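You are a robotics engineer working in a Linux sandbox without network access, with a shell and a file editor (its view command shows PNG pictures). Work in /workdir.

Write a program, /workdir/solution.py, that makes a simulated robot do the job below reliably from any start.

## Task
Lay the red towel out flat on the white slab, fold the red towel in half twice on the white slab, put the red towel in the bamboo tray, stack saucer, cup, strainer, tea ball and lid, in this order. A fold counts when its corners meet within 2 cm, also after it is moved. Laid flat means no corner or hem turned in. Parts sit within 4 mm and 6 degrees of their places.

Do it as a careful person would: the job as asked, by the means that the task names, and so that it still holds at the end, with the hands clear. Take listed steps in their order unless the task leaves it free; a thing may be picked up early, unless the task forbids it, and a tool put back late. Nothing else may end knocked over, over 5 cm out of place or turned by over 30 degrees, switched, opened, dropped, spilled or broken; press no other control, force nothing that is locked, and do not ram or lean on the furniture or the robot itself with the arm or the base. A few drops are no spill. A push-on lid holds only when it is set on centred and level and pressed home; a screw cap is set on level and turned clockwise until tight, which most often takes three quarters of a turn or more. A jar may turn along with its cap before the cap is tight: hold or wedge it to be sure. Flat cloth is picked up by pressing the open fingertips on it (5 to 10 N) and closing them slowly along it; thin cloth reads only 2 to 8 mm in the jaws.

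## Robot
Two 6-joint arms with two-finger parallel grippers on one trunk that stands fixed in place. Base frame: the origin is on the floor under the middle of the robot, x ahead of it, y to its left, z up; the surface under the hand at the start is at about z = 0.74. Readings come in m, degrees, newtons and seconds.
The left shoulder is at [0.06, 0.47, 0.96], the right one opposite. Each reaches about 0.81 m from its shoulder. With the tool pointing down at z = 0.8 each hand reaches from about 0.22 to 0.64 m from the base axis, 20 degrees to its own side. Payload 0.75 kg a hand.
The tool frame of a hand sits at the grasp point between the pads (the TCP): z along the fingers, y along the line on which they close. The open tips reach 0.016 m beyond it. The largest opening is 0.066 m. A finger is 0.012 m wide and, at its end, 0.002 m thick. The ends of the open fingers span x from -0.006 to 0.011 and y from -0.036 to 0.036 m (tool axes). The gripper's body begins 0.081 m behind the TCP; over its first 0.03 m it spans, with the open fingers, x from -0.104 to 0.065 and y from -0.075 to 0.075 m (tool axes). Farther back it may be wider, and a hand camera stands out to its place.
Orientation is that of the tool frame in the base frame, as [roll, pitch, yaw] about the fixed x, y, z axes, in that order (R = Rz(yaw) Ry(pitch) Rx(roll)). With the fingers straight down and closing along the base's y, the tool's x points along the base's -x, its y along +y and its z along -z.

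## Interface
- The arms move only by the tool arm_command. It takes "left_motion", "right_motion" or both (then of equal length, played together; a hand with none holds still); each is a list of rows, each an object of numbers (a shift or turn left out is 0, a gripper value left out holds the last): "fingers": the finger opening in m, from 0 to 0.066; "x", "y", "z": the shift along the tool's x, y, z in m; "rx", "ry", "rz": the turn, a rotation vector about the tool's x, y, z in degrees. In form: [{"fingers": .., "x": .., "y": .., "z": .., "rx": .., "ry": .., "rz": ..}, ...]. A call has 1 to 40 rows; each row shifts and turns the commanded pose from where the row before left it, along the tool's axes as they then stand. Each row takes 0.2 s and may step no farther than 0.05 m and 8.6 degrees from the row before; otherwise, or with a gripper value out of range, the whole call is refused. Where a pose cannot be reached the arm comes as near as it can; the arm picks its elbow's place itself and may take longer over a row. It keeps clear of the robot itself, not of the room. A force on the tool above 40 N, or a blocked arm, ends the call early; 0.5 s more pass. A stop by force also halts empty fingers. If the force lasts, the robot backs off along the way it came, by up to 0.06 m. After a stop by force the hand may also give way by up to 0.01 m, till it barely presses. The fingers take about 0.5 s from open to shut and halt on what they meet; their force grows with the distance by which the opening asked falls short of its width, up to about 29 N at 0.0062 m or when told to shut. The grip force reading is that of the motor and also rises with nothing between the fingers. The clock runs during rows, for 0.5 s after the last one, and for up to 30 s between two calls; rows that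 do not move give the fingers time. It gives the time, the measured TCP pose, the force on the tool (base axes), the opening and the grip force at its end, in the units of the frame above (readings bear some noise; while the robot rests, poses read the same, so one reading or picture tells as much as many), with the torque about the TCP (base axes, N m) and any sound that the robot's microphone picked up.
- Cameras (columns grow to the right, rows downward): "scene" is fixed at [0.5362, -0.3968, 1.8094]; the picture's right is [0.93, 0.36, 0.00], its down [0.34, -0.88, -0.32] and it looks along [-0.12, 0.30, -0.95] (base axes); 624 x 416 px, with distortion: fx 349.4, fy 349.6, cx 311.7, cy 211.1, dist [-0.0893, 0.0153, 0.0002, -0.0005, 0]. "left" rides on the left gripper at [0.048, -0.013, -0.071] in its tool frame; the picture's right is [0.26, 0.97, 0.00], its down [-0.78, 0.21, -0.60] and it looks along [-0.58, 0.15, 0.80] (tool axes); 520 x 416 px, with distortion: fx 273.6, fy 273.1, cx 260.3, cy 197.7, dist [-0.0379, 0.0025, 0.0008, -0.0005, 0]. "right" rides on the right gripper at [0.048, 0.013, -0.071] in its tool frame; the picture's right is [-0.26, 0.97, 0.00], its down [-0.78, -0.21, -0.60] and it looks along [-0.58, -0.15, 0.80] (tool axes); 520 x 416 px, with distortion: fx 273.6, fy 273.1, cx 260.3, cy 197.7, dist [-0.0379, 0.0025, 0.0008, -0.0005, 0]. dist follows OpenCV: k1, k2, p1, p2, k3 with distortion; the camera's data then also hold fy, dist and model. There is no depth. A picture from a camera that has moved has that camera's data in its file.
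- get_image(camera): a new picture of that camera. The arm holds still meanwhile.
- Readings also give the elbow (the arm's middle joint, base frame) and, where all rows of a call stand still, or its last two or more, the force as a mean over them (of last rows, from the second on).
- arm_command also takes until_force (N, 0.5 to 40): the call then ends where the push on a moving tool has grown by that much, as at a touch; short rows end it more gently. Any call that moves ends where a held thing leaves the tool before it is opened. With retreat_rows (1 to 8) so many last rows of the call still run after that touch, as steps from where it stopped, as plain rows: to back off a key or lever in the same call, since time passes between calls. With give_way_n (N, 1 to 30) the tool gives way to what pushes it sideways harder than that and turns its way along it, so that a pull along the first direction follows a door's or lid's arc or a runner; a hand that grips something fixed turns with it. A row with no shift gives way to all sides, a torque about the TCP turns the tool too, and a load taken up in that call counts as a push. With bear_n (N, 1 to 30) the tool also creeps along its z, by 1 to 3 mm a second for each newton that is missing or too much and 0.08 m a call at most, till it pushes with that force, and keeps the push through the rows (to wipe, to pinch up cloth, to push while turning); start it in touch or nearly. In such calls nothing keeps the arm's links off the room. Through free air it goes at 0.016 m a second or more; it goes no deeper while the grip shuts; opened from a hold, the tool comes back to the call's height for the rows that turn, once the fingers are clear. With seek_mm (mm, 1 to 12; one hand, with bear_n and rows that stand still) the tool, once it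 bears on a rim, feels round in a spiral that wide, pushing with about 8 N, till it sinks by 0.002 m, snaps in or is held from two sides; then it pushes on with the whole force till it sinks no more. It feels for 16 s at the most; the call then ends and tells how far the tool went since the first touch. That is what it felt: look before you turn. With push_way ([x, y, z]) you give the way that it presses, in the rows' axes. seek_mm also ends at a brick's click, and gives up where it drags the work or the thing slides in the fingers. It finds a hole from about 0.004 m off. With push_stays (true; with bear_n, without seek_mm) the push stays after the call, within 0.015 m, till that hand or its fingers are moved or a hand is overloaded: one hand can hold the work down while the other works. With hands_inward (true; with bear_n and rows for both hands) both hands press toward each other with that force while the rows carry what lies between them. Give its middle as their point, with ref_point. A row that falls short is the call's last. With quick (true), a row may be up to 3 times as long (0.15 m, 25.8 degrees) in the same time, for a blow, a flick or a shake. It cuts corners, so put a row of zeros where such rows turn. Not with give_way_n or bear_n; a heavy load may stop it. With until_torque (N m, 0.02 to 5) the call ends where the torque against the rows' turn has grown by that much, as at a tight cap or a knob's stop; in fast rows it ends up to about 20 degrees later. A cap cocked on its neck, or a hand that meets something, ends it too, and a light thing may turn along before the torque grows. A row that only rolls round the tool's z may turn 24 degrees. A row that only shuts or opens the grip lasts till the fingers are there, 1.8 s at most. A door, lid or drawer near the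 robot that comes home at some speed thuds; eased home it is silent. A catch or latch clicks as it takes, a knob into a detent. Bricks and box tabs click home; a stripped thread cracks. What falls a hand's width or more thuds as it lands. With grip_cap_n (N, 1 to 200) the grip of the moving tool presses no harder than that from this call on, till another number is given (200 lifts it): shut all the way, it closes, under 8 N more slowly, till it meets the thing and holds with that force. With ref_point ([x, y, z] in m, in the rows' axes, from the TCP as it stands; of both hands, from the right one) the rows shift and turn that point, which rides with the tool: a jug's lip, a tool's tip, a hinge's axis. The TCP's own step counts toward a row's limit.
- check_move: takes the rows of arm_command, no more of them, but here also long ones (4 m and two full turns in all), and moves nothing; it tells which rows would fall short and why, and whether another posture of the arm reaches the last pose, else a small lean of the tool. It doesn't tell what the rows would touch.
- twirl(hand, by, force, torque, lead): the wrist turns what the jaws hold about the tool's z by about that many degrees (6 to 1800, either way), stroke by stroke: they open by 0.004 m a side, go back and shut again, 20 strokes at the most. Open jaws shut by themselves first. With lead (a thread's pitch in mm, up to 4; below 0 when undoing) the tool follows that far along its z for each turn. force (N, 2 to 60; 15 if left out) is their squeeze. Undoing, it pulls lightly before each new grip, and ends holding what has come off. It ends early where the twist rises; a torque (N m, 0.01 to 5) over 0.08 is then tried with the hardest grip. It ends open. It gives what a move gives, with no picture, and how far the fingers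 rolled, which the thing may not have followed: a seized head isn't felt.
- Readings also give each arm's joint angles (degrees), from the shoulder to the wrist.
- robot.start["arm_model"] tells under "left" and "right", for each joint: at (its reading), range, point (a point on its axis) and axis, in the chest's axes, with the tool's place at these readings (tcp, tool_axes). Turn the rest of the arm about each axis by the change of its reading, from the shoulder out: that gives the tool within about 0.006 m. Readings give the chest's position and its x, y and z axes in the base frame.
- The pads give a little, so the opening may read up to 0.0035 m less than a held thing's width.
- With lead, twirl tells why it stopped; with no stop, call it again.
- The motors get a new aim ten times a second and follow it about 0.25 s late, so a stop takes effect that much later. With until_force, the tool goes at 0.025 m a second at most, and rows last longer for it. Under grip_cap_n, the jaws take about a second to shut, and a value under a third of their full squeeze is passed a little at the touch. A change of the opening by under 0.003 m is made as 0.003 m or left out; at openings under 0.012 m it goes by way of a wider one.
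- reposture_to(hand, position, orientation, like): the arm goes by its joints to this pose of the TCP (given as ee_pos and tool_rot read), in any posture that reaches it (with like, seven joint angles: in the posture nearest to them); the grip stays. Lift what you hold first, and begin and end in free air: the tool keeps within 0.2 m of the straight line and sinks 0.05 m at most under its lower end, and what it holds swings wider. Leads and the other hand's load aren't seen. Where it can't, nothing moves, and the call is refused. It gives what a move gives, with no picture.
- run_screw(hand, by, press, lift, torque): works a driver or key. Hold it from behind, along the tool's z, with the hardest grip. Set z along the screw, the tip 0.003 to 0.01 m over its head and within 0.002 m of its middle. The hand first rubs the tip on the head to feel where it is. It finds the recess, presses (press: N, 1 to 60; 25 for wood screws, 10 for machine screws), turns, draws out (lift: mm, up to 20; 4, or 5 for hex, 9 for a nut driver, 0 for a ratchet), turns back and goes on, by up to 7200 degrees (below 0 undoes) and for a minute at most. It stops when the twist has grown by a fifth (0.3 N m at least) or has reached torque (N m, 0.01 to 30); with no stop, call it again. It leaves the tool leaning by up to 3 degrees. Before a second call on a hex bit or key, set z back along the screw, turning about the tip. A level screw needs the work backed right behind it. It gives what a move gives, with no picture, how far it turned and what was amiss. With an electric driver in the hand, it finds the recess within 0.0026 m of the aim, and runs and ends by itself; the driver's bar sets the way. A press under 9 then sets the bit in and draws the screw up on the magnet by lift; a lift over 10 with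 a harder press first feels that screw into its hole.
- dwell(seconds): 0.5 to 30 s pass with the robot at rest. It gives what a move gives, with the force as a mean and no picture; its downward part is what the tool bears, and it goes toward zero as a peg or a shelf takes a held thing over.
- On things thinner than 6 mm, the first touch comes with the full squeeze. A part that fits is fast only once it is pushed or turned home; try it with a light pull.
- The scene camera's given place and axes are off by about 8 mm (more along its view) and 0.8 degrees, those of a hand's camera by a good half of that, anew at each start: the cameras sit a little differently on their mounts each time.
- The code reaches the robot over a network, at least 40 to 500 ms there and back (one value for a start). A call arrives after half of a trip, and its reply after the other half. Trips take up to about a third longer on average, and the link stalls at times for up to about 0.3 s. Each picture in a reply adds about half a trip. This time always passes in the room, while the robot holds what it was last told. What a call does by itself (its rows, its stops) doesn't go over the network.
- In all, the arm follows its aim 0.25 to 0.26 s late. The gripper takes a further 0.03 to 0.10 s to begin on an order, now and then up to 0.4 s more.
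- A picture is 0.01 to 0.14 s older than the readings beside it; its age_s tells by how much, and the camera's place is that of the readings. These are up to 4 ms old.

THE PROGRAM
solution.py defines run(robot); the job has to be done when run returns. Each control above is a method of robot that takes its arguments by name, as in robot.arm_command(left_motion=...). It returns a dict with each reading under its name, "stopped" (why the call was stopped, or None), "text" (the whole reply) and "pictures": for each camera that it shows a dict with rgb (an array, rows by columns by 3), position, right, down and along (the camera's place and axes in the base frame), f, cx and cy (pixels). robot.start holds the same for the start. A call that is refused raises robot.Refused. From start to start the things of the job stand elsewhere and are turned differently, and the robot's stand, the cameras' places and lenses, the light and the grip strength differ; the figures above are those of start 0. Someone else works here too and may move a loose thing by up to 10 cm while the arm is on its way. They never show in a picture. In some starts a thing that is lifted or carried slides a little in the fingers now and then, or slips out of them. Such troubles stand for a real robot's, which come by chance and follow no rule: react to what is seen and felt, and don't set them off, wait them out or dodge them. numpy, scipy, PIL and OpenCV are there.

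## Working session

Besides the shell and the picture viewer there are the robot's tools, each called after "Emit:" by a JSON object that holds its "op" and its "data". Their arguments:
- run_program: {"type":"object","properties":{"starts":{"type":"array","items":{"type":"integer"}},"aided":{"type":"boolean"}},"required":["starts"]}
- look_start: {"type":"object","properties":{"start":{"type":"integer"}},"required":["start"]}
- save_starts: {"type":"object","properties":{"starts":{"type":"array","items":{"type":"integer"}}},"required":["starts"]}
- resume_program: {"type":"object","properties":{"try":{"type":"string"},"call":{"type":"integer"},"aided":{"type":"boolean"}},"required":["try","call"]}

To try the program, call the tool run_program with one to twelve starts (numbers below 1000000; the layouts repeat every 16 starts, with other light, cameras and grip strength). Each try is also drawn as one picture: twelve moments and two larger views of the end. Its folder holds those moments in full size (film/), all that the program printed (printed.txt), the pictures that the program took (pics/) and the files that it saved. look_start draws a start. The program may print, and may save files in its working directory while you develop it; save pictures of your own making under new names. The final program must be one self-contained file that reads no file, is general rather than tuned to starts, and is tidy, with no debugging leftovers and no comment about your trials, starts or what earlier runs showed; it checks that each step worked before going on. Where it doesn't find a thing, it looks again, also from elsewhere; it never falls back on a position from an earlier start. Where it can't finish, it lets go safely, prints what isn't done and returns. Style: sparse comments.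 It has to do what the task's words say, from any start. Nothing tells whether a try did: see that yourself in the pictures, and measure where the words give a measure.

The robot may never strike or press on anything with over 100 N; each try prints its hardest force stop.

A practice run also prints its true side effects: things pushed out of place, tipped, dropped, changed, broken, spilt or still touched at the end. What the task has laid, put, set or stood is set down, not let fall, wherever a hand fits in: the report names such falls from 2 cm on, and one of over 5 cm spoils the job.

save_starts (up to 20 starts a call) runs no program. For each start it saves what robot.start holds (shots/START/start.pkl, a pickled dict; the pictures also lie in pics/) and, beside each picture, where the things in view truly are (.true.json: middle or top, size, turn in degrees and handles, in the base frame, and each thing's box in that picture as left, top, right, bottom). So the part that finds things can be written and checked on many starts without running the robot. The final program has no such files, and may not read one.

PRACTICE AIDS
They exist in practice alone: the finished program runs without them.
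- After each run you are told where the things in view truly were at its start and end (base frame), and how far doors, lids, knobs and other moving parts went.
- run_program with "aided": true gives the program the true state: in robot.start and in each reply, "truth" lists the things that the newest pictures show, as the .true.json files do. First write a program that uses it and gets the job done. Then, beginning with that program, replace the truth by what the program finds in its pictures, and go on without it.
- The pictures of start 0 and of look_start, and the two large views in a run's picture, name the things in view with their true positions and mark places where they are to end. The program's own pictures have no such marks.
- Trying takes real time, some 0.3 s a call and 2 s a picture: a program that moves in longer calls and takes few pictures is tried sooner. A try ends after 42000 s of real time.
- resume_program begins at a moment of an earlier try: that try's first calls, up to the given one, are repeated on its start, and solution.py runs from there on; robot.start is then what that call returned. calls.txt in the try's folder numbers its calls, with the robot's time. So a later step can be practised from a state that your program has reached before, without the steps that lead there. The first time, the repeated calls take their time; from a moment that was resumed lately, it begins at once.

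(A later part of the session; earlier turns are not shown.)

```bash
cd /workdir; cat src/base.py src/towel.py
```

```text
from functools import cached_property

import numpy as np
import cv2
from scipy import ndimage, optimize
from scipy.spatial.transform import Rotation as Rot

TIP = np.array([0.003, 0.0, 0.016])     # middle of the fingertips, tool axes
UPPER, FORE, WRIST = np.array([0.0595, 0.0, 0.3]), 0.3, 0.2
LOW = np.radians([-170, -100, 24, -170, 16, -172])
HIGH = np.radians([170, 68, 174, 170, 123, 172])
BAND = np.radians([0.12, 0.7, 0.4, 0.25, 0.22, 0.15])      # how far friction holds a joint behind its order
STIFF = np.array([45.0, 160, 140, 12, 35, 12])              # N m a radian
BODY_BALLS = [(x, y, -0.089, 0.017) for x in (-0.014, 0.014) for y in (-0.06, -0.03, 0, 0.03, 0.06)] + \
             [(-0.085, 0, -0.115, 0.031), (-0.045, 0, -0.125, 0.02), (0, 0, -0.125, 0.032), (0, 0, -0.16, 0.032)]
FINGER_BALLS = [(0.003, 0.001, 0.011, 0.006), (0.002, 0.005, -0.004, 0.011), (0.001, 0.008, -0.027, 0.018), (0, 0.008, -0.055, 0.027)]
SHUT_FINGERS = np.array([(x, s * y, z) for s in (-1, 1) for xs, y, z in (((-2, 9), 4, 16), ((-12, 14), 17, -14), ((-28, 26), 42, -45)) for x in xs]) / 1000
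OPEN = 0.066
SLAB = (0.4, 0.5)
UP = np.array([0.0, 0.0, 1.0])


class Trouble(Exception):
    pass


class Slip(Exception):
    pass


# ---------------------------------------------------------------- geometry

def unit(v):
    v = np.asarray(v, float)
    return v / max(np.linalg.norm(v), 1e-9)


def dist(a, b):
    return float(np.linalg.norm(np.asarray(a)[:2] - np.asarray(b)[:2]))


def heading(v):
    return np.degrees(np.arctan2(v[1], v[0]))


def direction(deg):
    return np.array([np.cos(np.radians(deg)), np.sin(np.radians(deg)), 0.0])


def wrap(angle, period=360.0):
    return (angle + period / 2) % period - period / 2


def at(p, z):
    return np.array([p[0], p[1], z], float)


def about_y(a):
    c, s = np.cos(a), np.sin(a)
    return np.array([[c, 0, s], [0, 1, 0], [-s, 0, c]])


def about_z(a):
    c, s = np.cos(a), np.sin(a)
    return np.array([[c, -s, 0], [s, c, 0], [0, 0, 1]])


def turned(vector):
    return cv2.Rodrigues(np.array(vector, float))[0]


def turn_between(Ra, Rb):
    return Rot.from_matrix(Ra.T @ Rb).as_rotvec()


def tool(yaw, tilt=0.0, spin=0.0):
    """Fingers down, leaning by tilt toward the heading yaw and closing across it, then spun about their own axis."""
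    return about_z(np.radians(yaw)) @ about_y(np.radians(180 - tilt)) @ about_z(np.radians(spin))


# ---------------------------------------------------------------- arms

class Hand:
    """Poses are those of the fingertips' middle; joint vectors are in radians, without the offsets the motors don't see."""

    def __init__(self, name, start):
        self.name, self.side = name, 1.0 if name == 'left' else -1.0
        self.shoulder = np.array(start['chest position'], float) + start['arm_model'][name]['point'][1]
        self.offset, self.shift = np.zeros(6), np.zeros(3)
        self.mount = self.load = None
        self.read(start)
        self.order = self.aim = self.slack = self.q

    def links(self, q):
        upper = about_z(q[0]) @ about_y(q[1])
        fore = upper @ about_y(q[2])
        R = fore @ about_z(q[3]) @ about_y(q[4]) @ about_z(q[5])
        elbow = self.shoulder + self.shift + upper @ UPPER
        wrist = elbow + FORE * fore[:, 2]
        return elbow, wrist, wrist + WRIST * R[:, 2], R

    def forward(self, q):
        _, _, tcp, R = self.links(q)
        return tcp + R @ TIP, R

    def inverse(self, tip, R, near):
        w = tip - R @ TIP - WRIST * R[:, 2] - self.shoulder - self.shift
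        upper, crook = np.linalg.norm(UPPER), np.arctan2(UPPER[0], UPPER[2])
        bend = np.arccos(np.clip((w @ w - upper ** 2 - FORE ** 2) / (2 * upper * FORE), -1, 1))
        rise = np.arctan2(np.hypot(w[0], w[1]), w[2]) - np.arctan2(FORE * np.sin(bend), upper + FORE * np.cos(bend))
        arm = [np.arctan2(w[1], w[0]), rise - crook, bend + crook]
        M = (about_z(arm[0]) @ about_y(arm[1] + arm[2])).T @ R
        a, b, c = np.arctan2(M[1, 2], M[0, 2]), np.arccos(np.clip(M[2, 2], -1, 1)), np.arctan2(M[2, 1], -M[2, 0])
        return near + wrap(np.array(arm + [a, b, c]) - near, 2 * np.pi)

    def read(self, reply):
        n, s = self.name, -self.side
        j = reply[n + '_joint angles']
        R = Rot.from_euler('xyz', reply[n + '_tool_rot'], degrees=True).as_matrix()
        rough = np.radians([s * j[0], j[1], j[3], s * j[4], j[5], s * j[6]])
        fine = self.inverse(reply[n + '_ee_pos'] + self.shift + R @ TIP, R, rough)
        self.q = fine if np.abs(fine - rough).max() < 0.01 else rough
        self.gap, self.force = reply[n + '_finger_gap'], np.array(reply[n + '_ft_force'], float)

    def order_for(self, aim, gain=1.0):
        """The order that brings the joints to aim: friction holds each a dead band behind its order, at slack."""
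        change = aim - self.slack
        moves = np.abs(change) > 0.15 * BAND
        self.slack = np.where(moves, self.slack + change, self.slack)
        self.order = np.where(moves, self.slack + np.sign(change) * BAND - (1 - gain) * change, self.order)
        self.aim = aim
        return self.order

    def row(self, a, b):
        (_, _, p, R), (_, _, p2, R2) = self.links(a), self.links(b)
        return [*map(float, R.T @ (p2 - p)), *map(float, np.degrees(turn_between(R, R2)))]

    def pushing(self, force):
        """The aim at which the soft joints push with this force where the fingertips are held up."""
        tip = self.forward(self.aim)[0]
        return self.aim + np.array([(self.forward(self.aim + 1e-4 * e)[0] - tip) @ force for e in np.eye(6)]) / 1e-4 / STIFF

    @property
    def pose(self):
        return self.forward(self.q + self.offset)

    @property
    def tip(self):
        return self.pose[0]

    @property
    def goal(self):
        return self.forward(self.aim + self.offset)

    def bearing(self, p):
        return heading(np.asarray(p)[:2] - self.shoulder[:2])

    def reaches(self, tip, R, spare=0.0):
        q = self.inverse(np.asarray(tip, float), R, np.array([0, 0, 1, 0, 1.0, 0]))
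        return bool(np.all(q > LOW + np.radians(spare)) and np.all(q < HIGH - np.radians(spare)))

    def tilt_for(self, tip, yaw, wish=0.0):
        """The tilt nearest to wish with which tip is reached with ease, or None."""
        tilts = sorted(np.arange(-45.0, 80.0), key=lambda t: abs(t - wish))
        return next((t for t in tilts if self.reaches(tip, tool(yaw, t), 4)), None)

    def lean(self, tip, yaw=None, wish=0.0):
        yaw = self.bearing(tip) if yaw is None else yaw
        tilt = self.tilt_for(tip, yaw, wish)
        if tilt is None:
            raise Trouble(f'the {self.name} hand does not reach {np.round(tip, 2)}')
        return tool(yaw, tilt)

    def ease(self, tip, R, spare=4.0):
        """R, leant toward or away from the shoulder by as little as the reach needs."""
        axis = np.cross(direction(self.bearing(tip)), UP)
        for tilt in sorted(np.radians(np.arange(-60.0, 80.0, 2)), key=abs):
            if self.reaches(tip, turned(tilt * axis) @ R, spare):
                return turned(tilt * axis) @ R
        raise Trouble(f'the {self.name} hand does not reach {np.round(tip, 2)}')

    def balls(self, tip, R, gap=OPEN):
        """Centres and radii of balls that fill the hand and the forearm."""
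        fingers = [(x, s * (gap / 2 + y), z, r) for s in (-1, 1) for x, y, z, r in FINGER_BALLS]
        own = np.array(BODY_BALLS + fingers + [(0.05, -0.013 * self.side, -0.073, 0.017)])
        elbow, wrist, tcp, _ = self.links(self.inverse(np.asarray(tip, float), R, np.array([0, 0, 1, 0, 1.0, 0])))
        return np.r_[tcp + own[:, :3] @ R.T, np.linspace(wrist, elbow, 7)], np.r_[own[:, 3], [0.035] * 7]


def space(a, b):
    """Least distance between two sets of balls."""
    return float((np.linalg.norm(a[0][:, None] - b[0], axis=2) - a[1][:, None] - b[1]).min())


class Rig:
    def __init__(self, robot):
        self.robot = robot
        self.left, self.right = Hand('left', robot.start), Hand('right', robot.start)
        self.hands = (self.left, self.right)
        self.last = robot.start
        self.table = 0.74
        self.scene = self.slab = self.slab_yaw = self.border = None
        self.white = {}

    def send(self, tracks, free=True, gain=1.0, **options):
        """tracks: hand -> [(joints, opening)], one a row. True if all rows were played."""
        rows = {h: [] for h in tracks}
        for steps in zip(*tracks.values()):
            before = {h: h.order for h in tracks}
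            moves = {h: h.order_for(aim, gain) - before[h] for h, (aim, _) in zip(tracks, steps)}
            sizes = [np.linalg.norm(np.reshape(h.row(before[h], h.order), (2, 3)), axis=1) for h in tracks]
            n = int(np.max(sizes / np.array([0.045, 7.8]))) + 1
            for h, (_, opening) in zip(tracks, steps):
                for k in range(n):
                    row = dict(zip(('x', 'y', 'z', 'rx', 'ry', 'rz'), h.row(before[h] + moves[h] * k / n, before[h] + moves[h] * (k + 1) / n)))
                    rows[h].append(row if opening is None else dict(row, fingers=float(np.clip(opening, 0, OPEN))))
        played = True
        for k in range(0, len(rows[h]), 40):
            if played:
                self.last = self.robot.arm_command(**{h.name + '_motion': r[k:k + 40] for h, r in rows.items()}, **options)
                played = not (self.last['stopped'] or 'short by' in self.last['text'])
        for h in self.hands:
            h.read(self.last)
        for h in tracks:
            if not played:
                h.order = h.aim = h.slack = h.q
            elif free:
                h.order, h.slack = h.order + h.q - h.slack, h.q
        return played

    def go(self, goals, step=0.03, turn=6.0, rest=0, **options):
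        """goals: hand -> (tip, rotation, opening) or a list of such; None keeps a value. The hands move together."""
        goals = {h: g if isinstance(g, list) else [g] for h, g in goals.items()}
        tracks = {h: [] for h in goals}
        now = {h: h.goal for h in goals}
        for k in range(len(next(iter(goals.values())))):
            legs, n = {}, 1
            for h, g in goals.items():
                tip, R, opening = (tuple(g[k]) + (None, None))[:3]
                tip, R = now[h][0] if tip is None else np.asarray(tip, float), now[h][1] if R is None else R
                legs[h] = (*now[h], tip, turn_between(now[h][1], R), opening)
                n = max(n, np.linalg.norm(tip - now[h][0]) / step, np.degrees(np.linalg.norm(legs[h][3])) / turn)
                now[h] = (tip, R)
            n = int(np.ceil(n - 1e-6))
            for h, (a, Ra, b, w, opening) in legs.items():
                for i in range(1, n + 1):
                    near, tip = (tracks[h][-1][0] if tracks[h] else h.aim) + h.offset, a + (b - a) * i / n
                    q = h.inverse(tip, h.ease(tip, Ra @ turned(w * i / n), 0), near)
                    tracks[h].append((q - h.offset, opening))
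        return self.send({h: t + [t[-1]] * rest for h, t in tracks.items()}, **options)

    def settle(self, hands, within=0.0015, tries=3, height=None):
        """Repeats the last aim till the fingertips are there, within that much aside and that height."""
        for _ in range(tries):
            off = [h for h in hands if dist(h.tip, h.goal[0]) > within or abs(h.tip[2] - h.goal[0][2]) > (height or within)]
            if off:
                self.send({h: [(h.aim, None)] * 2 for h in off}, gain=0.5)

    def fingers(self, hands, opening, **options):
        """Moves only the fingers, and waits till they stand."""
        for _ in range(6):
            before = [h.gap for h in hands]
            self.last = self.robot.arm_command(**{h.name + '_motion': [{'fingers': float(opening)}] for h in hands}, **options)
            for h in self.hands:
                h.read(self.last)
            if all(abs(h.gap - gap) < 0.0004 or abs(h.gap - opening) < 0.001 for h, gap in zip(hands, before)):
                break

    def picture(self, camera):
        self.seen = self.robot.get_image(camera=camera)
        return self.seen['pictures'][camera]

    def look(self, hand=None):
        return self.place(View(self.picture(hand.name if hand else 'scene'), hand))

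    def place(self, view):
        hand = view.hand
        if self.scene is None:
            return view
        view.white = self.white[hand]
        view.clear = np.ones(view.rgb.shape[:2], np.uint8)
        if hand:
            _, _, tcp, R = hand.links(hand.q + hand.offset)
            view.p, view.R = tcp + R @ hand.mount[0], R @ hand.mount[1]
            if hand.gap > 0.02:
                view.clear[hand.fingers] = 0
            else:
                cv2.fillConvexPoly(view.clear, cv2.convexHull(view.pixels(tcp + SHUT_FINGERS @ R.T).astype(np.int32)), 0)
        else:
            view.p, view.R = self.scene
        return view


# ---------------------------------------------------------------- handling the towel

BITE = 0.022        # how far inside a corner the fingers close


def holds(h):
    return 0.0007 < h.gap < 0.016


def other(rig, h):
    return rig.right if h is rig.left else rig.left


def nearest_x(rig):
    return max(rig.slab[0] - 0.2, 0.245)


def has_room(rig, points):
    """Whether a hand there keeps clear of the robot's stand and the tea things."""
    return (points[..., 0] > nearest_x(rig) - 0.015) & (points[..., 1] < rig.border - 0.03)


def carry(h, p, tilt=0.0, yaw=None):
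    p = np.array(p, float)
    return p, h.lean(p, yaw, tilt)


def draw(rig, path, **options):
    """Moves hands that hold the towel through these poses. Raises Slip if one loses it."""
    for _ in range(3):
        played = rig.go({h: [poses[h] for poses in path] for h in path[0]}, **options)
        if not all(holds(h) for h in path[0]):
            print('   SLIP', [(h.gap, h.tip) for h in path[0]])
            raise Slip
        if played:
            break
        path = path[int(np.argmin([sum(np.linalg.norm(h.tip - poses[h][0]) for h in poses) for poses in path])):]


def overview(rig, tag=''):
    top = Top(rig.look(None, tag), rig.slab + [0, -0.1, 0.001], 0.56, 0.002)
    if not top.cloth.any():
        raise Trouble('the towel was not found')
    tell(rig, tag)
    return top


def stand_back(rig, tag=''):
    """An overview with the hands out of the way. Notes how far the tea things reach onto the slab."""
    park(rig)
    top = overview(rig, tag)
    dark = (top.rgb[..., 0] < 0.6) & top.seen & ~top.shaped(top.cloth, cv2.MORPH_DILATE, 0.012)
    slab = cv2.fillConvexPoly(np.zeros(dark.shape, np.uint8), top.pixels(rectangle(rig.slab, rig.slab_yaw, SLAB, 0)).astype(np.int32), 1)
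    patches, count = ndimage.label(top.shaped(dark & (slab > 0), cv2.MORPH_OPEN, 0.014))
    spans = [top.places(np.argwhere(patches == k + 1)[:, ::-1])[:, 1] - rig.slab[1] for k in range(count)]
    rig.border = rig.slab[1] + max(min([0.24] + [y.min() for y in spans if y.max() > 0.235]), 0.12)
    print('   border %.3f' % (rig.border - rig.slab[1]))
    return top


def facing(h, p, distance=0.12):
    """A pose from which the open fingers point at p."""
    tools = [tool(h.bearing(p), tilt) for tilt in sorted(range(-40, 60, 2), key=abs)]
    R = next((R for R in tools if h.reaches(p - distance * R[:, 2], R, 4)), None)
    if R is None:
        raise Slip
    return p - distance * R[:, 2], R, OPEN


def hover(rig, spots):
    """A close view of each hand's spot."""
    rig.go({h: facing(h, at(p, rig.table)) for h, p in spots.items()})
    return {h: Top(rig.look(h, 'hover'), at(p, rig.table + 0.001), 0.15, 0.001) for h, p in spots.items()}


def pinch(rig, poses, width=OPEN, force=1.0):
    """Gathers the cloth with the fingertips on the table, and eases off to shut them."""
    rig.go({h: [(p + 0.05 * UP, R, width), (p + 0.012 * UP, R)] for h, (p, R) in poses.items()})
    rig.settle(poses, 0.002)
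    rig.go({h: (p - 0.002 * UP, R) for h, (p, R) in poses.items()}, step=0.005, free=False)
    down = {h: h.aim for h in poses}
    e1 = {h: h.tip - poses[h][0] for h in poses}
    for _ in range(3):
        rows = int(max(h.gap for h in poses) / 0.009) + 1
        if rig.send({h: [(h.pushing(-force * UP), w) for w in [None, *np.linspace(h.gap, 0.014, rows + 1)[1:]]] for h in poses}, free=False):
            break
    for _ in range(3):
        if rig.send({h: [(down[h], 0)] * 2 for h in poses}, free=False):
            break
    for h in poses: print('  pinch', h.name, poses[h][0][:2], 'tilt %.0f' % np.degrees(np.arccos(-poses[h][1][2, 2])), 'down', (e1[h] * 1000).round(1), 'shut', ((h.tip - poses[h][0]) * 1000).round(1), 'gap', h.gap, 't', rig.last['clock'])
    return all(holds(h) for h in poses)


def press_apart(rig, ways, force, lift=0.0):
    """Opens fingers that stand on the cloth: one tip holds it while the other sweeps toward that heading, higher by lift."""
    tracks = {h: [] for h in ways}
    for h, way in ways.items():
        (p, R), first = h.goal, h.gap
        for gap in [first, *np.linspace(first, OPEN, 9), OPEN]:
            pose = p + (gap - first) / 2 * direction(way), turned(lift / max(gap, 0.04) * direction(way - 90)) @ R
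            h.aim = h.inverse(*pose, h.aim + h.offset) - h.offset
            tracks[h].append((h.pushing(-force * UP), gap if gap > first else None))
    for _ in range(3):
        if rig.send(tracks, free=False):
            break
        done = 1 + int(8 * min(h.gap for h in ways) / OPEN)
        tracks = {h: track[done - 11:] for h, track in tracks.items()}
    for h in ways: print('   opened', h.name, ((h.tip - h.goal[0]) * 1000).round(1), h.gap)
    rig.go({h: (h.tip + 0.06 * UP,) for h in ways}, step=0.02)


def let_go(rig, hands):
    rig.go({h: [(None, None, max(h.gap, 0.012)), (None, None, max(h.gap, 0.024)), (h.tip + 0.05 * UP,),
                (*carry(h, at(h.tip, max(h.tip[2] + 0.05, rig.table + 0.12))), OPEN)] for h in hands}, step=0.02)


def edge_between(left, right):
    """Middle, heading into the cloth and width."""
    return (left + right) / 2, heading(left - right) - 90, dist(left, right)


def see_corner(rig, h, guess, yaw, tag='corner'):
    point, inward, legs = fit_corner(Top(rig.look(h, tag), at(guess, rig.table + 0.002), 0.13, 0.0008), guess, yaw, h.side)
    print('   ', tag, h.name, (point * 1000).round()[:2], 'yaw %.0f legs %.0f' % (inward, legs))
    return point, inward, legs


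def see_edge(rig, h, guess, yaw, height=0.002):
    """How far from guess the cloth's outline lies toward the heading yaw, or None."""
    rim = Top(rig.look(h, 'edge'), at(guess, rig.table + height), 0.13, 0.0008).rim - guess
    out, aside = rim @ direction(yaw), rim @ direction(yaw + 90)
    out = out[(np.abs(out) < 0.028) & (np.abs(aside) < 0.025)]
    return float(np.median(out)) if len(out) > 12 else None


def slide(rig, start, goal, spots):
    """Moves the towel from start to goal (centre, heading) under fingertips pressed on each hand's spot (ahead, left)."""
    def poses(share, height):
        centre, yaw = (a + share * (b - a) for a, b in zip(start, goal))
        places = {h: at(centre + ahead * direction(yaw) + left * direction(yaw + 90), rig.table + height) for h, (ahead, left) in spots.items()}
        return {h: (*carry(h, p, 0, yaw - (start[1] + goal[1]) / 2 - 45 * h.side), 0.03) for h, p in places.items()}

    for height in (0.08, 0.015):
        rig.go(poses(0, height))
    rig.go(poses(0, -0.004), step=0.006, free=False)
    rig.go({h: [poses(share, -0.004)[h] for share in (0.33, 0.67, 1)] for h in spots}, step=0.01, free=False)
    rig.go(poses(1, 0.06), step=0.015)
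```

```bash
cd /workdir; cat src/cloth.py src/flat.py
```

```text
# ---------------------------------------------------------------- seeing the towel

LONG, SHORT = 0.39, 0.27


def redness(rgb):
    r, g, b = np.moveaxis(rgb, -1, 0)
    return (r - g - 1.35 * np.maximum(g - b, 0)) / (r + 0.08)


class Top:
    """What a view shows of a level square, as seen from above: rows run along x, columns along y."""

    def __init__(self, view, centre, half, step):
        self.view, self.step, self.origin = view, step, np.asarray(centre, float) - [half, half, 0]
        n = int(2 * half / step)
        pixels = view.pixels(self.places(np.stack(np.meshgrid(np.arange(n), np.arange(n)), -1))).astype(np.float32)
        self.rgb = cv2.remap(view.rgb, pixels, None, cv2.INTER_LINEAR).astype(np.float32) / view.white
        self.seen = cv2.remap(view.clear, pixels, None, cv2.INTER_NEAREST) > 0

    @cached_property
    def open(self):
        return self.shaped(self.seen, cv2.MORPH_ERODE, 0.008)

    @cached_property
    def red(self):
        return redness(self.rgb)

    @cached_property
    def cloth(self):
        pink = self.shaped((self.red > 0.075) & (self.rgb[..., 0] - self.rgb[..., 1] > 0.03) & self.seen, cv2.MORPH_OPEN, 0.002)
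        red = self.shaped(pink & (self.red > 0.3), cv2.MORPH_OPEN, 0.004)
        return ndimage.binary_fill_holes(ndimage.binary_propagation(red, mask=self.shaped(pink, cv2.MORPH_CLOSE, 0.012)))

    @cached_property
    def points(self):
        return self.places(np.argwhere(self.cloth)[:, ::-1])

    @cached_property
    def rim(self):
        """Points of the cloth's outline where it is in plain view."""
        return np.concatenate([line[self.value(self.open, line) > 0.99] for line in self.outlines()] + [np.zeros((0, 3))])

    def shaped(self, mask, how, width):
        n = int(width / self.step) | 1
        disc = cv2.getStructuringElement(cv2.MORPH_ELLIPSE, (n, n))
        return cv2.morphologyEx(mask.astype(np.uint8), how, disc, borderType=cv2.BORDER_CONSTANT, borderValue=0) > 0

    def places(self, pixels):
        pixels = np.asarray(pixels, float)
        return self.origin + self.step * np.stack([pixels[..., 1], pixels[..., 0], 0 * pixels[..., 0]], -1)

    def pixels(self, places):
        return (np.asarray(places, float) - self.origin)[..., 1::-1] / self.step

    def value(self, image, places):
        return sample(image.astype(np.float32), self.pixels(places))

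    def outlines(self):
        """Of each piece of cloth, counter-clockwise, a point a millimetre."""
        for line in cv2.findContours(self.cloth.astype(np.uint8), cv2.RETR_EXTERNAL, cv2.CHAIN_APPROX_NONE)[0]:
            if cv2.contourArea(line) * self.step ** 2 > 5e-4:
                line = self.places(ndimage.gaussian_filter1d(line[:, 0].astype(float), 0.8, axis=0, mode='wrap'))
                line = np.r_[line, line[:1]]
                way = np.r_[0, np.cumsum(np.linalg.norm(np.diff(line, axis=0), axis=1))]
                yield np.array([np.interp(np.arange(0, way[-1], 0.001), way, k) for k in line.T]).T

    def grain(self, places):
        """Heading of the stripes there, up to a quarter turn, and how clear it is."""
        smooth = cv2.GaussianBlur(self.red, (0, 0), 0.0008 / self.step)
        slope = self.value(cv2.Sobel(smooth, -1, 0, 1), places) + 1j * self.value(cv2.Sobel(smooth, -1, 1, 0), places)
        total = np.sum(slope ** 4 / (np.abs(slope) ** 2 + 1e-9))
        return np.degrees(np.angle(total)) / 4, abs(total) / (np.sum(np.abs(slope) ** 2) + 1e-9)


def angles_of(line, span):
    """The inner angle at each point of an outline, between the points that many before and after it."""
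    ahead, behind = np.roll(line, -span, 0) - line, np.roll(line, span, 0) - line
    return np.degrees(np.arctan2(np.cross(ahead, behind)[:, 2], np.sum(ahead * behind, 1))) % 360


def straight(points):
    """Middle and direction of the line through the points, and how far they stray from it."""
    middle = points.mean(0)
    way = np.linalg.svd(points - middle)[2][0]
    way *= np.sign(way @ (points[-1] - points[0]))
    return middle, way, float(np.sqrt(np.mean(np.cross(points - middle, way)[:, 2] ** 2)))


class Corner:
    """Where two straight edges of the outline meet. flaw is under 1 for a corner of the towel; ear is how much of its tip is missing."""

    def __init__(self, top, line, k):
        legs = [line[(k + s * np.arange(16, 46)) % len(line)] for s in (1, -1)]
        legs = [leg[top.value(top.open, leg) > 0.99] for leg in legs]
        self.flaw, self.point = np.inf, line[k]
        if min(map(len, legs)) < 12:
            return
        (p, a, bent_a), (q, b, bent_b) = map(straight, legs)
        self.point = p + a * np.cross(q - p, b)[2] / (np.cross(a, b)[2] + 1e-9)
        self.edges, self.inward = (a, b), unit(a + b)
        self.ear = float(np.linalg.norm(line - self.point, axis=1).min())
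        steps = np.arange(0.008, 0.05, 0.001)
        inside = self.point + steps[:, None, None] * a + steps[:, None] * b
        grain, clear = top.grain(inside[top.value(top.cloth & top.open, inside) > 0.99])
        self.flaws = np.array([abs(np.degrees(np.arccos(np.clip(a @ b, -1, 1))) - 90) / 20, max(bent_a, bent_b) / 0.002, self.ear / 0.022,
                               abs(wrap(grain - heading(self.inward) - 45, 90)) / 14, (1 - clear) / 0.7])
        self.flaw = float(self.flaws.max() + 0.1 * self.flaws.sum()) / 1.3


def find_corners(top):
    found = []
    for line in top.outlines():
        angle = angles_of(line, 28)
        peaks = (angle < 135) & (angle == ndimage.minimum_filter1d(angle, 35, mode='wrap')) & (top.value(top.open, line) > 0.99)
        found += [Corner(top, line, k) for k in np.nonzero(peaks)[0]]
    return sorted((c for c in found if c.flaw < 3), key=lambda c: c.flaw)


def box_of(top):
    """Corners of the least rectangle round the cloth, counter-clockwise."""
    box = np.array([at(p, top.origin[2]) for p in cv2.boxPoints(cv2.minAreaRect(top.points[:, :2].astype(np.float32)))])
    return box if np.cross(box[1] - box[0], box[2] - box[1])[2] > 0 else box[::-1]


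class Sheet:
    """The cloth as a four-cornered shape of this size (across, along the heading about yaw).

    Corners run counter-clockwise from the far left one, and each side follows its corner."""

    def __init__(self, top, size=(LONG, SHORT), yaw=0.0):
        line, box = max(top.outlines(), key=len), box_of(top)
        self.share = len(top.points) * top.step ** 2 / np.prod(size)
        self.yaw = yaw + wrap(heading(box[1] - box[0]) - yaw, 90)
        ends = [int(np.argmax(line @ direction(self.yaw + turn))) for turn in (45, 135, 225, 315)]
        sides = [np.roll(line, -a, 0)[:(b - a) % len(line) + 1] - line[a] for a, b in zip(ends, np.roll(ends, -1))]
        self.corners, self.angles = line[ends], ndimage.minimum_filter1d(angles_of(line, 20), 9, mode='wrap')[ends]
        self.lack = np.tile(size[::-1], 2) - [np.linalg.norm(side[-1]) for side in sides]
        self.dents = np.array([np.abs(np.cross(side, unit(side[-1]))[:, 2]).max() for side in sides])
        print('   sheet %.3f yaw %.0f' % (self.share, self.yaw), self.angles.round(), (self.lack * 1000).round(), (self.dents * 1000).round())


def fit_corner(top, guess, yaw, side, reach=0.1):
    """The right angle near guess at the left (side 1) or right end of an edge from which the cloth lies toward about yaw.

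    Gives its point, that heading, and how much of its legs is seen."""
    spots = top.rim[np.linalg.norm(top.rim - guess, axis=1) < 0.2] - guess
    steps = np.arange(-0.06, 0.06, 0.001)
    best = (0.0, guess, yaw)
    for a in yaw + np.arange(-26, 27, 2):
        axes = np.array([direction(a), direction(a - 90 * side)])
        s, t = (spots @ axes.T).T
        ds, dt = s - steps[:, None], t - steps[:, None]
        near = [np.clip(1 - np.abs(d) / 0.003, 0, 1) for d in (ds, dt)]
        rear, flank = near[0] @ between(dt, 0, reach).T, between(ds, 0, 0.045) @ near[1].T
        beyond = between(ds, -0.03, -0.004) @ between(dt, -0.02, 0.04).T + between(ds, -0.004, 0.03) @ between(dt, -0.02, -0.004).T
        score = np.sqrt(rear * flank) - 0.5 * beyond
        i, j = np.unravel_index(score.argmax(), score.shape)
        if score[i, j] > best[0]:
            best = (score[i, j], at(guess + np.array([steps[i], steps[j]]) @ axes, guess[2]), a)
    return best[1], best[2], best[0]


def between(values, low, high):
    return ((values > low) & (values < high)).astype(float)


# ---------------------------------------------------------------- laying the towel flat

DIAGONAL = float(np.hypot(LONG, SHORT))


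def lane(rig):
    """Where the middle between the hands keeps clear of the tea things."""
    return min(rig.slab[1] - 0.02, rig.border - 0.25, 0.02)


def end_of(rig, top, way):
    """The cloth's farthest point that way with room for a hand, and the way into the cloth from there."""
    cloth = top.points
    free = cloth[has_room(rig, cloth)]
    if not len(free):
        raise Slip
    point = free[np.argmax(free @ way)]
    return point, unit(cloth[np.linalg.norm(cloth - point, axis=1) < 0.045].mean(0) - point)


def straddling(rig, h, p, inward):
    """A pose with the fingertips level, on both sides of the line from p inward as nearly as the arm can."""
    p = at(p, rig.table)
    off = wrap(heading(inward) - h.bearing(p), 180)
    for share in np.linspace(1, 0, 10):
        yaw = h.bearing(p) + share * off
        tilt = h.tilt_for(p, yaw)
        if tilt is not None and (abs(tilt) <= 20 or share == 0):
            return p, tool(yaw, tilt)
    print('   out of reach', p)
    raise Slip


def nearer_hand(rig, p):
    return min(rig.hands, key=lambda h: dist(h.shoulder, p))


def take_open_corner(rig, top):
    """Grips a corner that lies open to view. Gives the hand, or None."""
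    def handy(c, h):
        return has_room(rig, c.point) and dist(c.point + BITE * c.inward, h.shoulder) < 0.69

    for guess in [c for c in find_corners(top) if handy(c, nearer_hand(rig, c.point))][:3]:
        h = nearer_hand(rig, guess.point)
        park(rig, [other(rig, h)])
        for c in find_corners(hover(rig, {h: guess.point + BITE * guess.inward})[h]):
            print('   candidate', c.point[:2], 'flaw %.2f' % c.flaw, c.flaws.round(1), from_corner(rig, c.point))
            if c.flaw < 1.2 and handy(c, h):
                if pinch(rig, {h: straddling(rig, h, c.point + (BITE + c.ear / 2) * c.inward, c.inward)}):
                    return h
                let_go(rig, [h])
                break


def take_end(rig, h, guess, way):
    """Grips the cloth at its farthest point that way."""
    for bite in (BITE, BITE + 0.01, BITE + 0.02):
        for _ in range(4):
            top = hover(rig, {h: guess})[h]
            point, inward = end_of(rig, top, way)
            guess, moved = point, dist(point, guess)
            if moved < 0.03:
                break
        print('   end', point[:2], from_corner(rig, point), [(round(c.flaw, 2), c.flaws.round(1)) for c in find_corners(top) if dist(c.point, point) < 0.04][:1])
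        if pinch(rig, {h: straddling(rig, h, point + bite * inward, inward)}):
            return
        let_go(rig, [h])
    raise Slip


def trail(rig, h, length):
    """Lets the towel hang out from the hand, and draws its tail out on the table. Gives the tail's likely place and its way."""
    near = np.array([nearest_x(rig) + 0.02, min(-0.14 * h.side, rig.border - 0.06), rig.table])
    far = at([near[0] + 0.235, min(near[1] + 0.3 * h.side, rig.border - 0.08)], rig.table)
    draw(rig, [{h: carry(h, p, tilt)} for p, tilt in ((at(h.tip, max(h.tip[2], rig.table + 0.15)), 15),
                                                      (at((h.tip + near) / 2, rig.table + 0.47), 35), (near + 0.49 * UP, 45))], rest=3)
    draw(rig, [{h: carry(h, near + share * (far - near) + (length - sunk) * UP, tilt)} for share, sunk, tilt in
               ((0, -0.02, 45), (0.32, 0.025, 40), (0.74, 0.1, 35), (1, 0.18, 30))], step=0.02)
    return near + 0.37 * (far - near), unit(near - far)


def take_lowest_corner(rig, top):
    """Hung up by any point, the towel has a corner lowest. Gives the hand that took it."""
    way = unit([-1.0, -0.2, 0])
    point = end_of(rig, top, way)[0]
    h = nearer_hand(rig, point)
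    park(rig, [other(rig, h)])
    take_end(rig, h, point, way)
    way = trail(rig, h, 0.31)[1]
    draw(rig, [{h: carry(h, at(h.tip, rig.table + 0.02))}])
    let_go(rig, [h])
    park(rig, [h])
    take_end(rig, other(rig, h), end_of(rig, overview(rig, 'tail'), way)[0], way)
    return other(rig, h)


def abreast(rig, ahead, height, width, tilt):
    return {h: carry(h, [nearest_x(rig) + ahead, lane(rig) + h.side * width / 2, rig.table + height], tilt, -50 * h.side) for h in rig.hands}


def stretch(rig, ahead, height, least, most):
    """Draws the towel taut between the hands. Gives their distance."""
    draw(rig, [{h: carry(h, at(h.tip, max(h.tip[2], rig.table + 0.14)), 10) for h in rig.hands}, abreast(rig, ahead, height, least, 35)], step=0.025)
    for width in np.arange(least + 0.02, most + 0.001, 0.02):
        draw(rig, [abreast(rig, ahead, height, width, 35)], step=0.006, free=False)
        if width - dist(rig.left.tip, rig.right.tip) > 0.014:
            break
    print('  taut %.3f' % dist(rig.left.tip, rig.right.tip), held_corners(rig))
    return dist(rig.left.tip, rig.right.tip)


def peak_way(h):
    return unit([1.0, 0.6 * h.side, 0])


def upper_peak(rig, top):
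    """Held by its diagonal the towel lies in two peaks. Gives the hand on the upper one's side, told by the stripes."""
    middle = at((rig.left.tip + rig.right.tip) / 2, top.origin[2])
    grain, clear = top.grain(middle + np.mgrid[0.05:0.125:0.002, -0.045:0.045:0.002, 0:1].reshape(3, -1).T)
    off = {h: abs(wrap(grain - heading(end_of(rig, top, peak_way(h))[0] - other(rig, h).tip), 90)) for h in rig.hands}
    print('  peaks grain %.0f clear %.2f' % (grain, clear), np.round(list(off.values())))
    return min(off, key=off.get)


def unfold(rig, h):
    """From a corner in this hand to a towel that lies nearly flat."""
    for tries_left in (1, 0):
        take_end(rig, other(rig, h), *trail(rig, h, DIAGONAL - BITE))
        width = stretch(rig, 0.275, 0.27, 0.34, 0.44)
        draw(rig, [abreast(rig, ahead, height, width - 0.01, tilt) for ahead, height, tilt in
                   ((0.315, 0.23, 35), (0.235, 0.16, 30), (0.075, 0.05, 10), (0.015, 0.015, 0))], step=0.02)
        if width > DIAGONAL - 0.06 or not tries_left:
            break
        let_go(rig, [other(rig, h)])
        park(rig, [other(rig, h)])
    top = overview(rig, 'diagonal')
    h = upper_peak(rig, top)
    let_go(rig, [h])
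    take_end(rig, h, end_of(rig, top, peak_way(h))[0], peak_way(h))
    lay_out(rig)


def lay_out(rig):
    """Lays the towel down by the long edge that the hands hold, drawing it toward the robot."""
    width, ahead = stretch(rig, 0.28, 0.33, 0.3, 0.38), near_hem(rig) - nearest_x(rig)
    draw(rig, [abreast(rig, ahead + way, height, width - 0.006, tilt) for way, height, tilt in
               ((0.34, 0.285, 35), (0.25, 0.23, 30), (0.18, 0.17, 20), (0.09, 0.055, 10), (0.045, 0.015, 0))], step=0.02)
    let_go(rig, rig.hands)


def turn_over(rig, sheet):
    """Brings what is tucked under to the top."""
    for h, corner in zip(rig.hands, sheet.corners[[0, 3]]):
        take_end(rig, h, corner, direction(sheet.yaw + 45 * h.side))
    lay_out(rig)


def near_hem(rig):
    return max(rig.slab[0] - 0.185, 0.275)


def square_up(rig, sheet, y, within):
    """Slides the towel to its place on the slab if it lies farther off than that. True if it did."""
    middle, yaw, _ = edge_between(*sheet.corners[[0, 3]])
    goal = at([near_hem(rig) + SHORT, y], middle[2])
    off = dist(middle, goal) + 0.003 * abs(yaw) > within
    if off:
        slide(rig, (middle, yaw), (goal, 0.0), {h: (-0.11, 0.13 * h.side) for h in rig.hands})
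    return off


def sweep(rig, sheet, k):
    """One hand holds the towel down while the other's fingertips graze it along the diagonal, out over corner k."""
    h = rig.hands[k // 2]
    holder, opposite = other(rig, h), at(sheet.corners[k - 2], rig.table)
    way = unit((1, -1, -1, 1)[k] * SHORT * direction(sheet.yaw) + h.side * LONG * direction(sheet.yaw + 90))
    pin, line = opposite + 0.075 * way, opposite + np.arange(0.285, DIAGONAL + 0.015, 0.005)[:, None] * way
    line = line[has_room(rig, line) & (np.linalg.norm((line - h.shoulder)[:, :2], axis=1) < 0.69)]
    if len(line) < 10 or dist(pin, holder.shoulder) > 0.69:
        return
    lean = 25 if pin[0] > 0.31 else 10
    rig.go({holder: (*carry(holder, pin + 0.08 * UP, lean), 0.06), h: (*carry(h, line[0] + 0.08 * UP), 0.04)})
    rig.go({holder: (pin,), h: carry(h, line[0] + 0.012 * UP)}, step=0.014, free=False)
    rig.send({holder: [(holder.pushing(-12 * UP), None)] * 2}, free=False)
    rig.go({h: [carry(h, p + 0.0015 * UP) for p in line[[0, len(line) // 2, -1]]]}, step=0.012, free=False)
    print('  swept', k, ((holder.tip - pin) * 1000).round(1), ((h.tip - h.goal[0]) * 1000).round(1))
    rig.go({holder: carry(holder, pin + 0.08 * UP, lean), h: carry(h, line[-1] + 0.08 * UP)})


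def turned_in(rig, sheet):
    """Which corners don't show as whole ones from close by."""
    whole = np.zeros(4, bool)
    for pair in ((0, 2), (1, 3)):
        spots = sheet.corners[list(pair)]
        tops = hover(rig, {h: p + 0.015 * unit(sheet.corners.mean(0) - p) for h, p in zip(rig.hands, spots)})
        for h, k in zip(rig.hands, pair):
            seen = [c for c in find_corners(tops[h]) if dist(c.point, sheet.corners[k]) < 0.03]
            print('   corner', k, [(round(c.ear * 1000, 1), c.flaws.round(1), from_corner(rig, c.point)) for c in seen[:1]])
            whole[k] = any(c.ear < 0.007 and c.flaws[0] < 1.3 for c in seen)
    return ~whole


def smooth(rig):
    """Sweeps out the worst corner for as long as that helps. Gives the sheet and whether it lies flat."""
    left = np.full(4, np.inf)
    for sweeps_left in range(7, -1, -1):
        sheet = Sheet(stand_back(rig, 'laid'))
        if sheet.share < 0.55 or abs(sheet.lack[3]) > 0.08:
            break
        if square_up(rig, sheet, lane(rig), 0.05):
            sheet = Sheet(stand_back(rig, 'laid'))
        flaws = np.maximum(sheet.lack, 0) + 0.5 * sheet.dents
        faults = flaws + np.roll(flaws, 1) + 0.001 * np.maximum(sheet.angles - 105, 0)
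        if sheet.share > 0.955 and sheet.lack.max() < 0.02 and sheet.dents.max() < 0.016 and sheet.angles.max() < 122:
            ears = turned_in(rig, sheet)
            if not ears.any():
                return sheet, True
            faults += 0.04 * ears
        worth = np.where(faults < 0.8 * left, faults * [0.7, 1, 1, 0.7], 0)
        k = int(worth.argmax())
        if worth[k] < 0.45 * faults.max() or not sweeps_left:
            break
        left[k] = faults[k]
        sweep(rig, sheet, k)
    return sheet, False


def flatten(rig):
    held = [h for h in rig.hands if holds(h)][:1]
    free = [h for h in rig.hands if h not in held]
    if any(h.gap < 0.06 for h in free):
        let_go(rig, free)
    park(rig, free)
    top = None if held else stand_back(rig, 'state')
    unfold(rig, held[0] if held else take_open_corner(rig, top) or take_lowest_corner(rig, top))
    sheet, flat = smooth(rig)
    if not flat and sheet.share > 0.55 and abs(sheet.lack[3]) < 0.06:
        turn_over(rig, sheet)
        sheet, flat = smooth(rig)
    if not flat:
        raise Slip
    if np.any(np.abs(sheet.corners - rig.slab)[:, :2] > np.array(SLAB) / 2):
        square_up(rig, sheet, min(rig.slab[1] - 0.035, rig.border - 0.21), 0)
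        sheet = Sheet(stand_back(rig, 'laid'))
    return sheet
```

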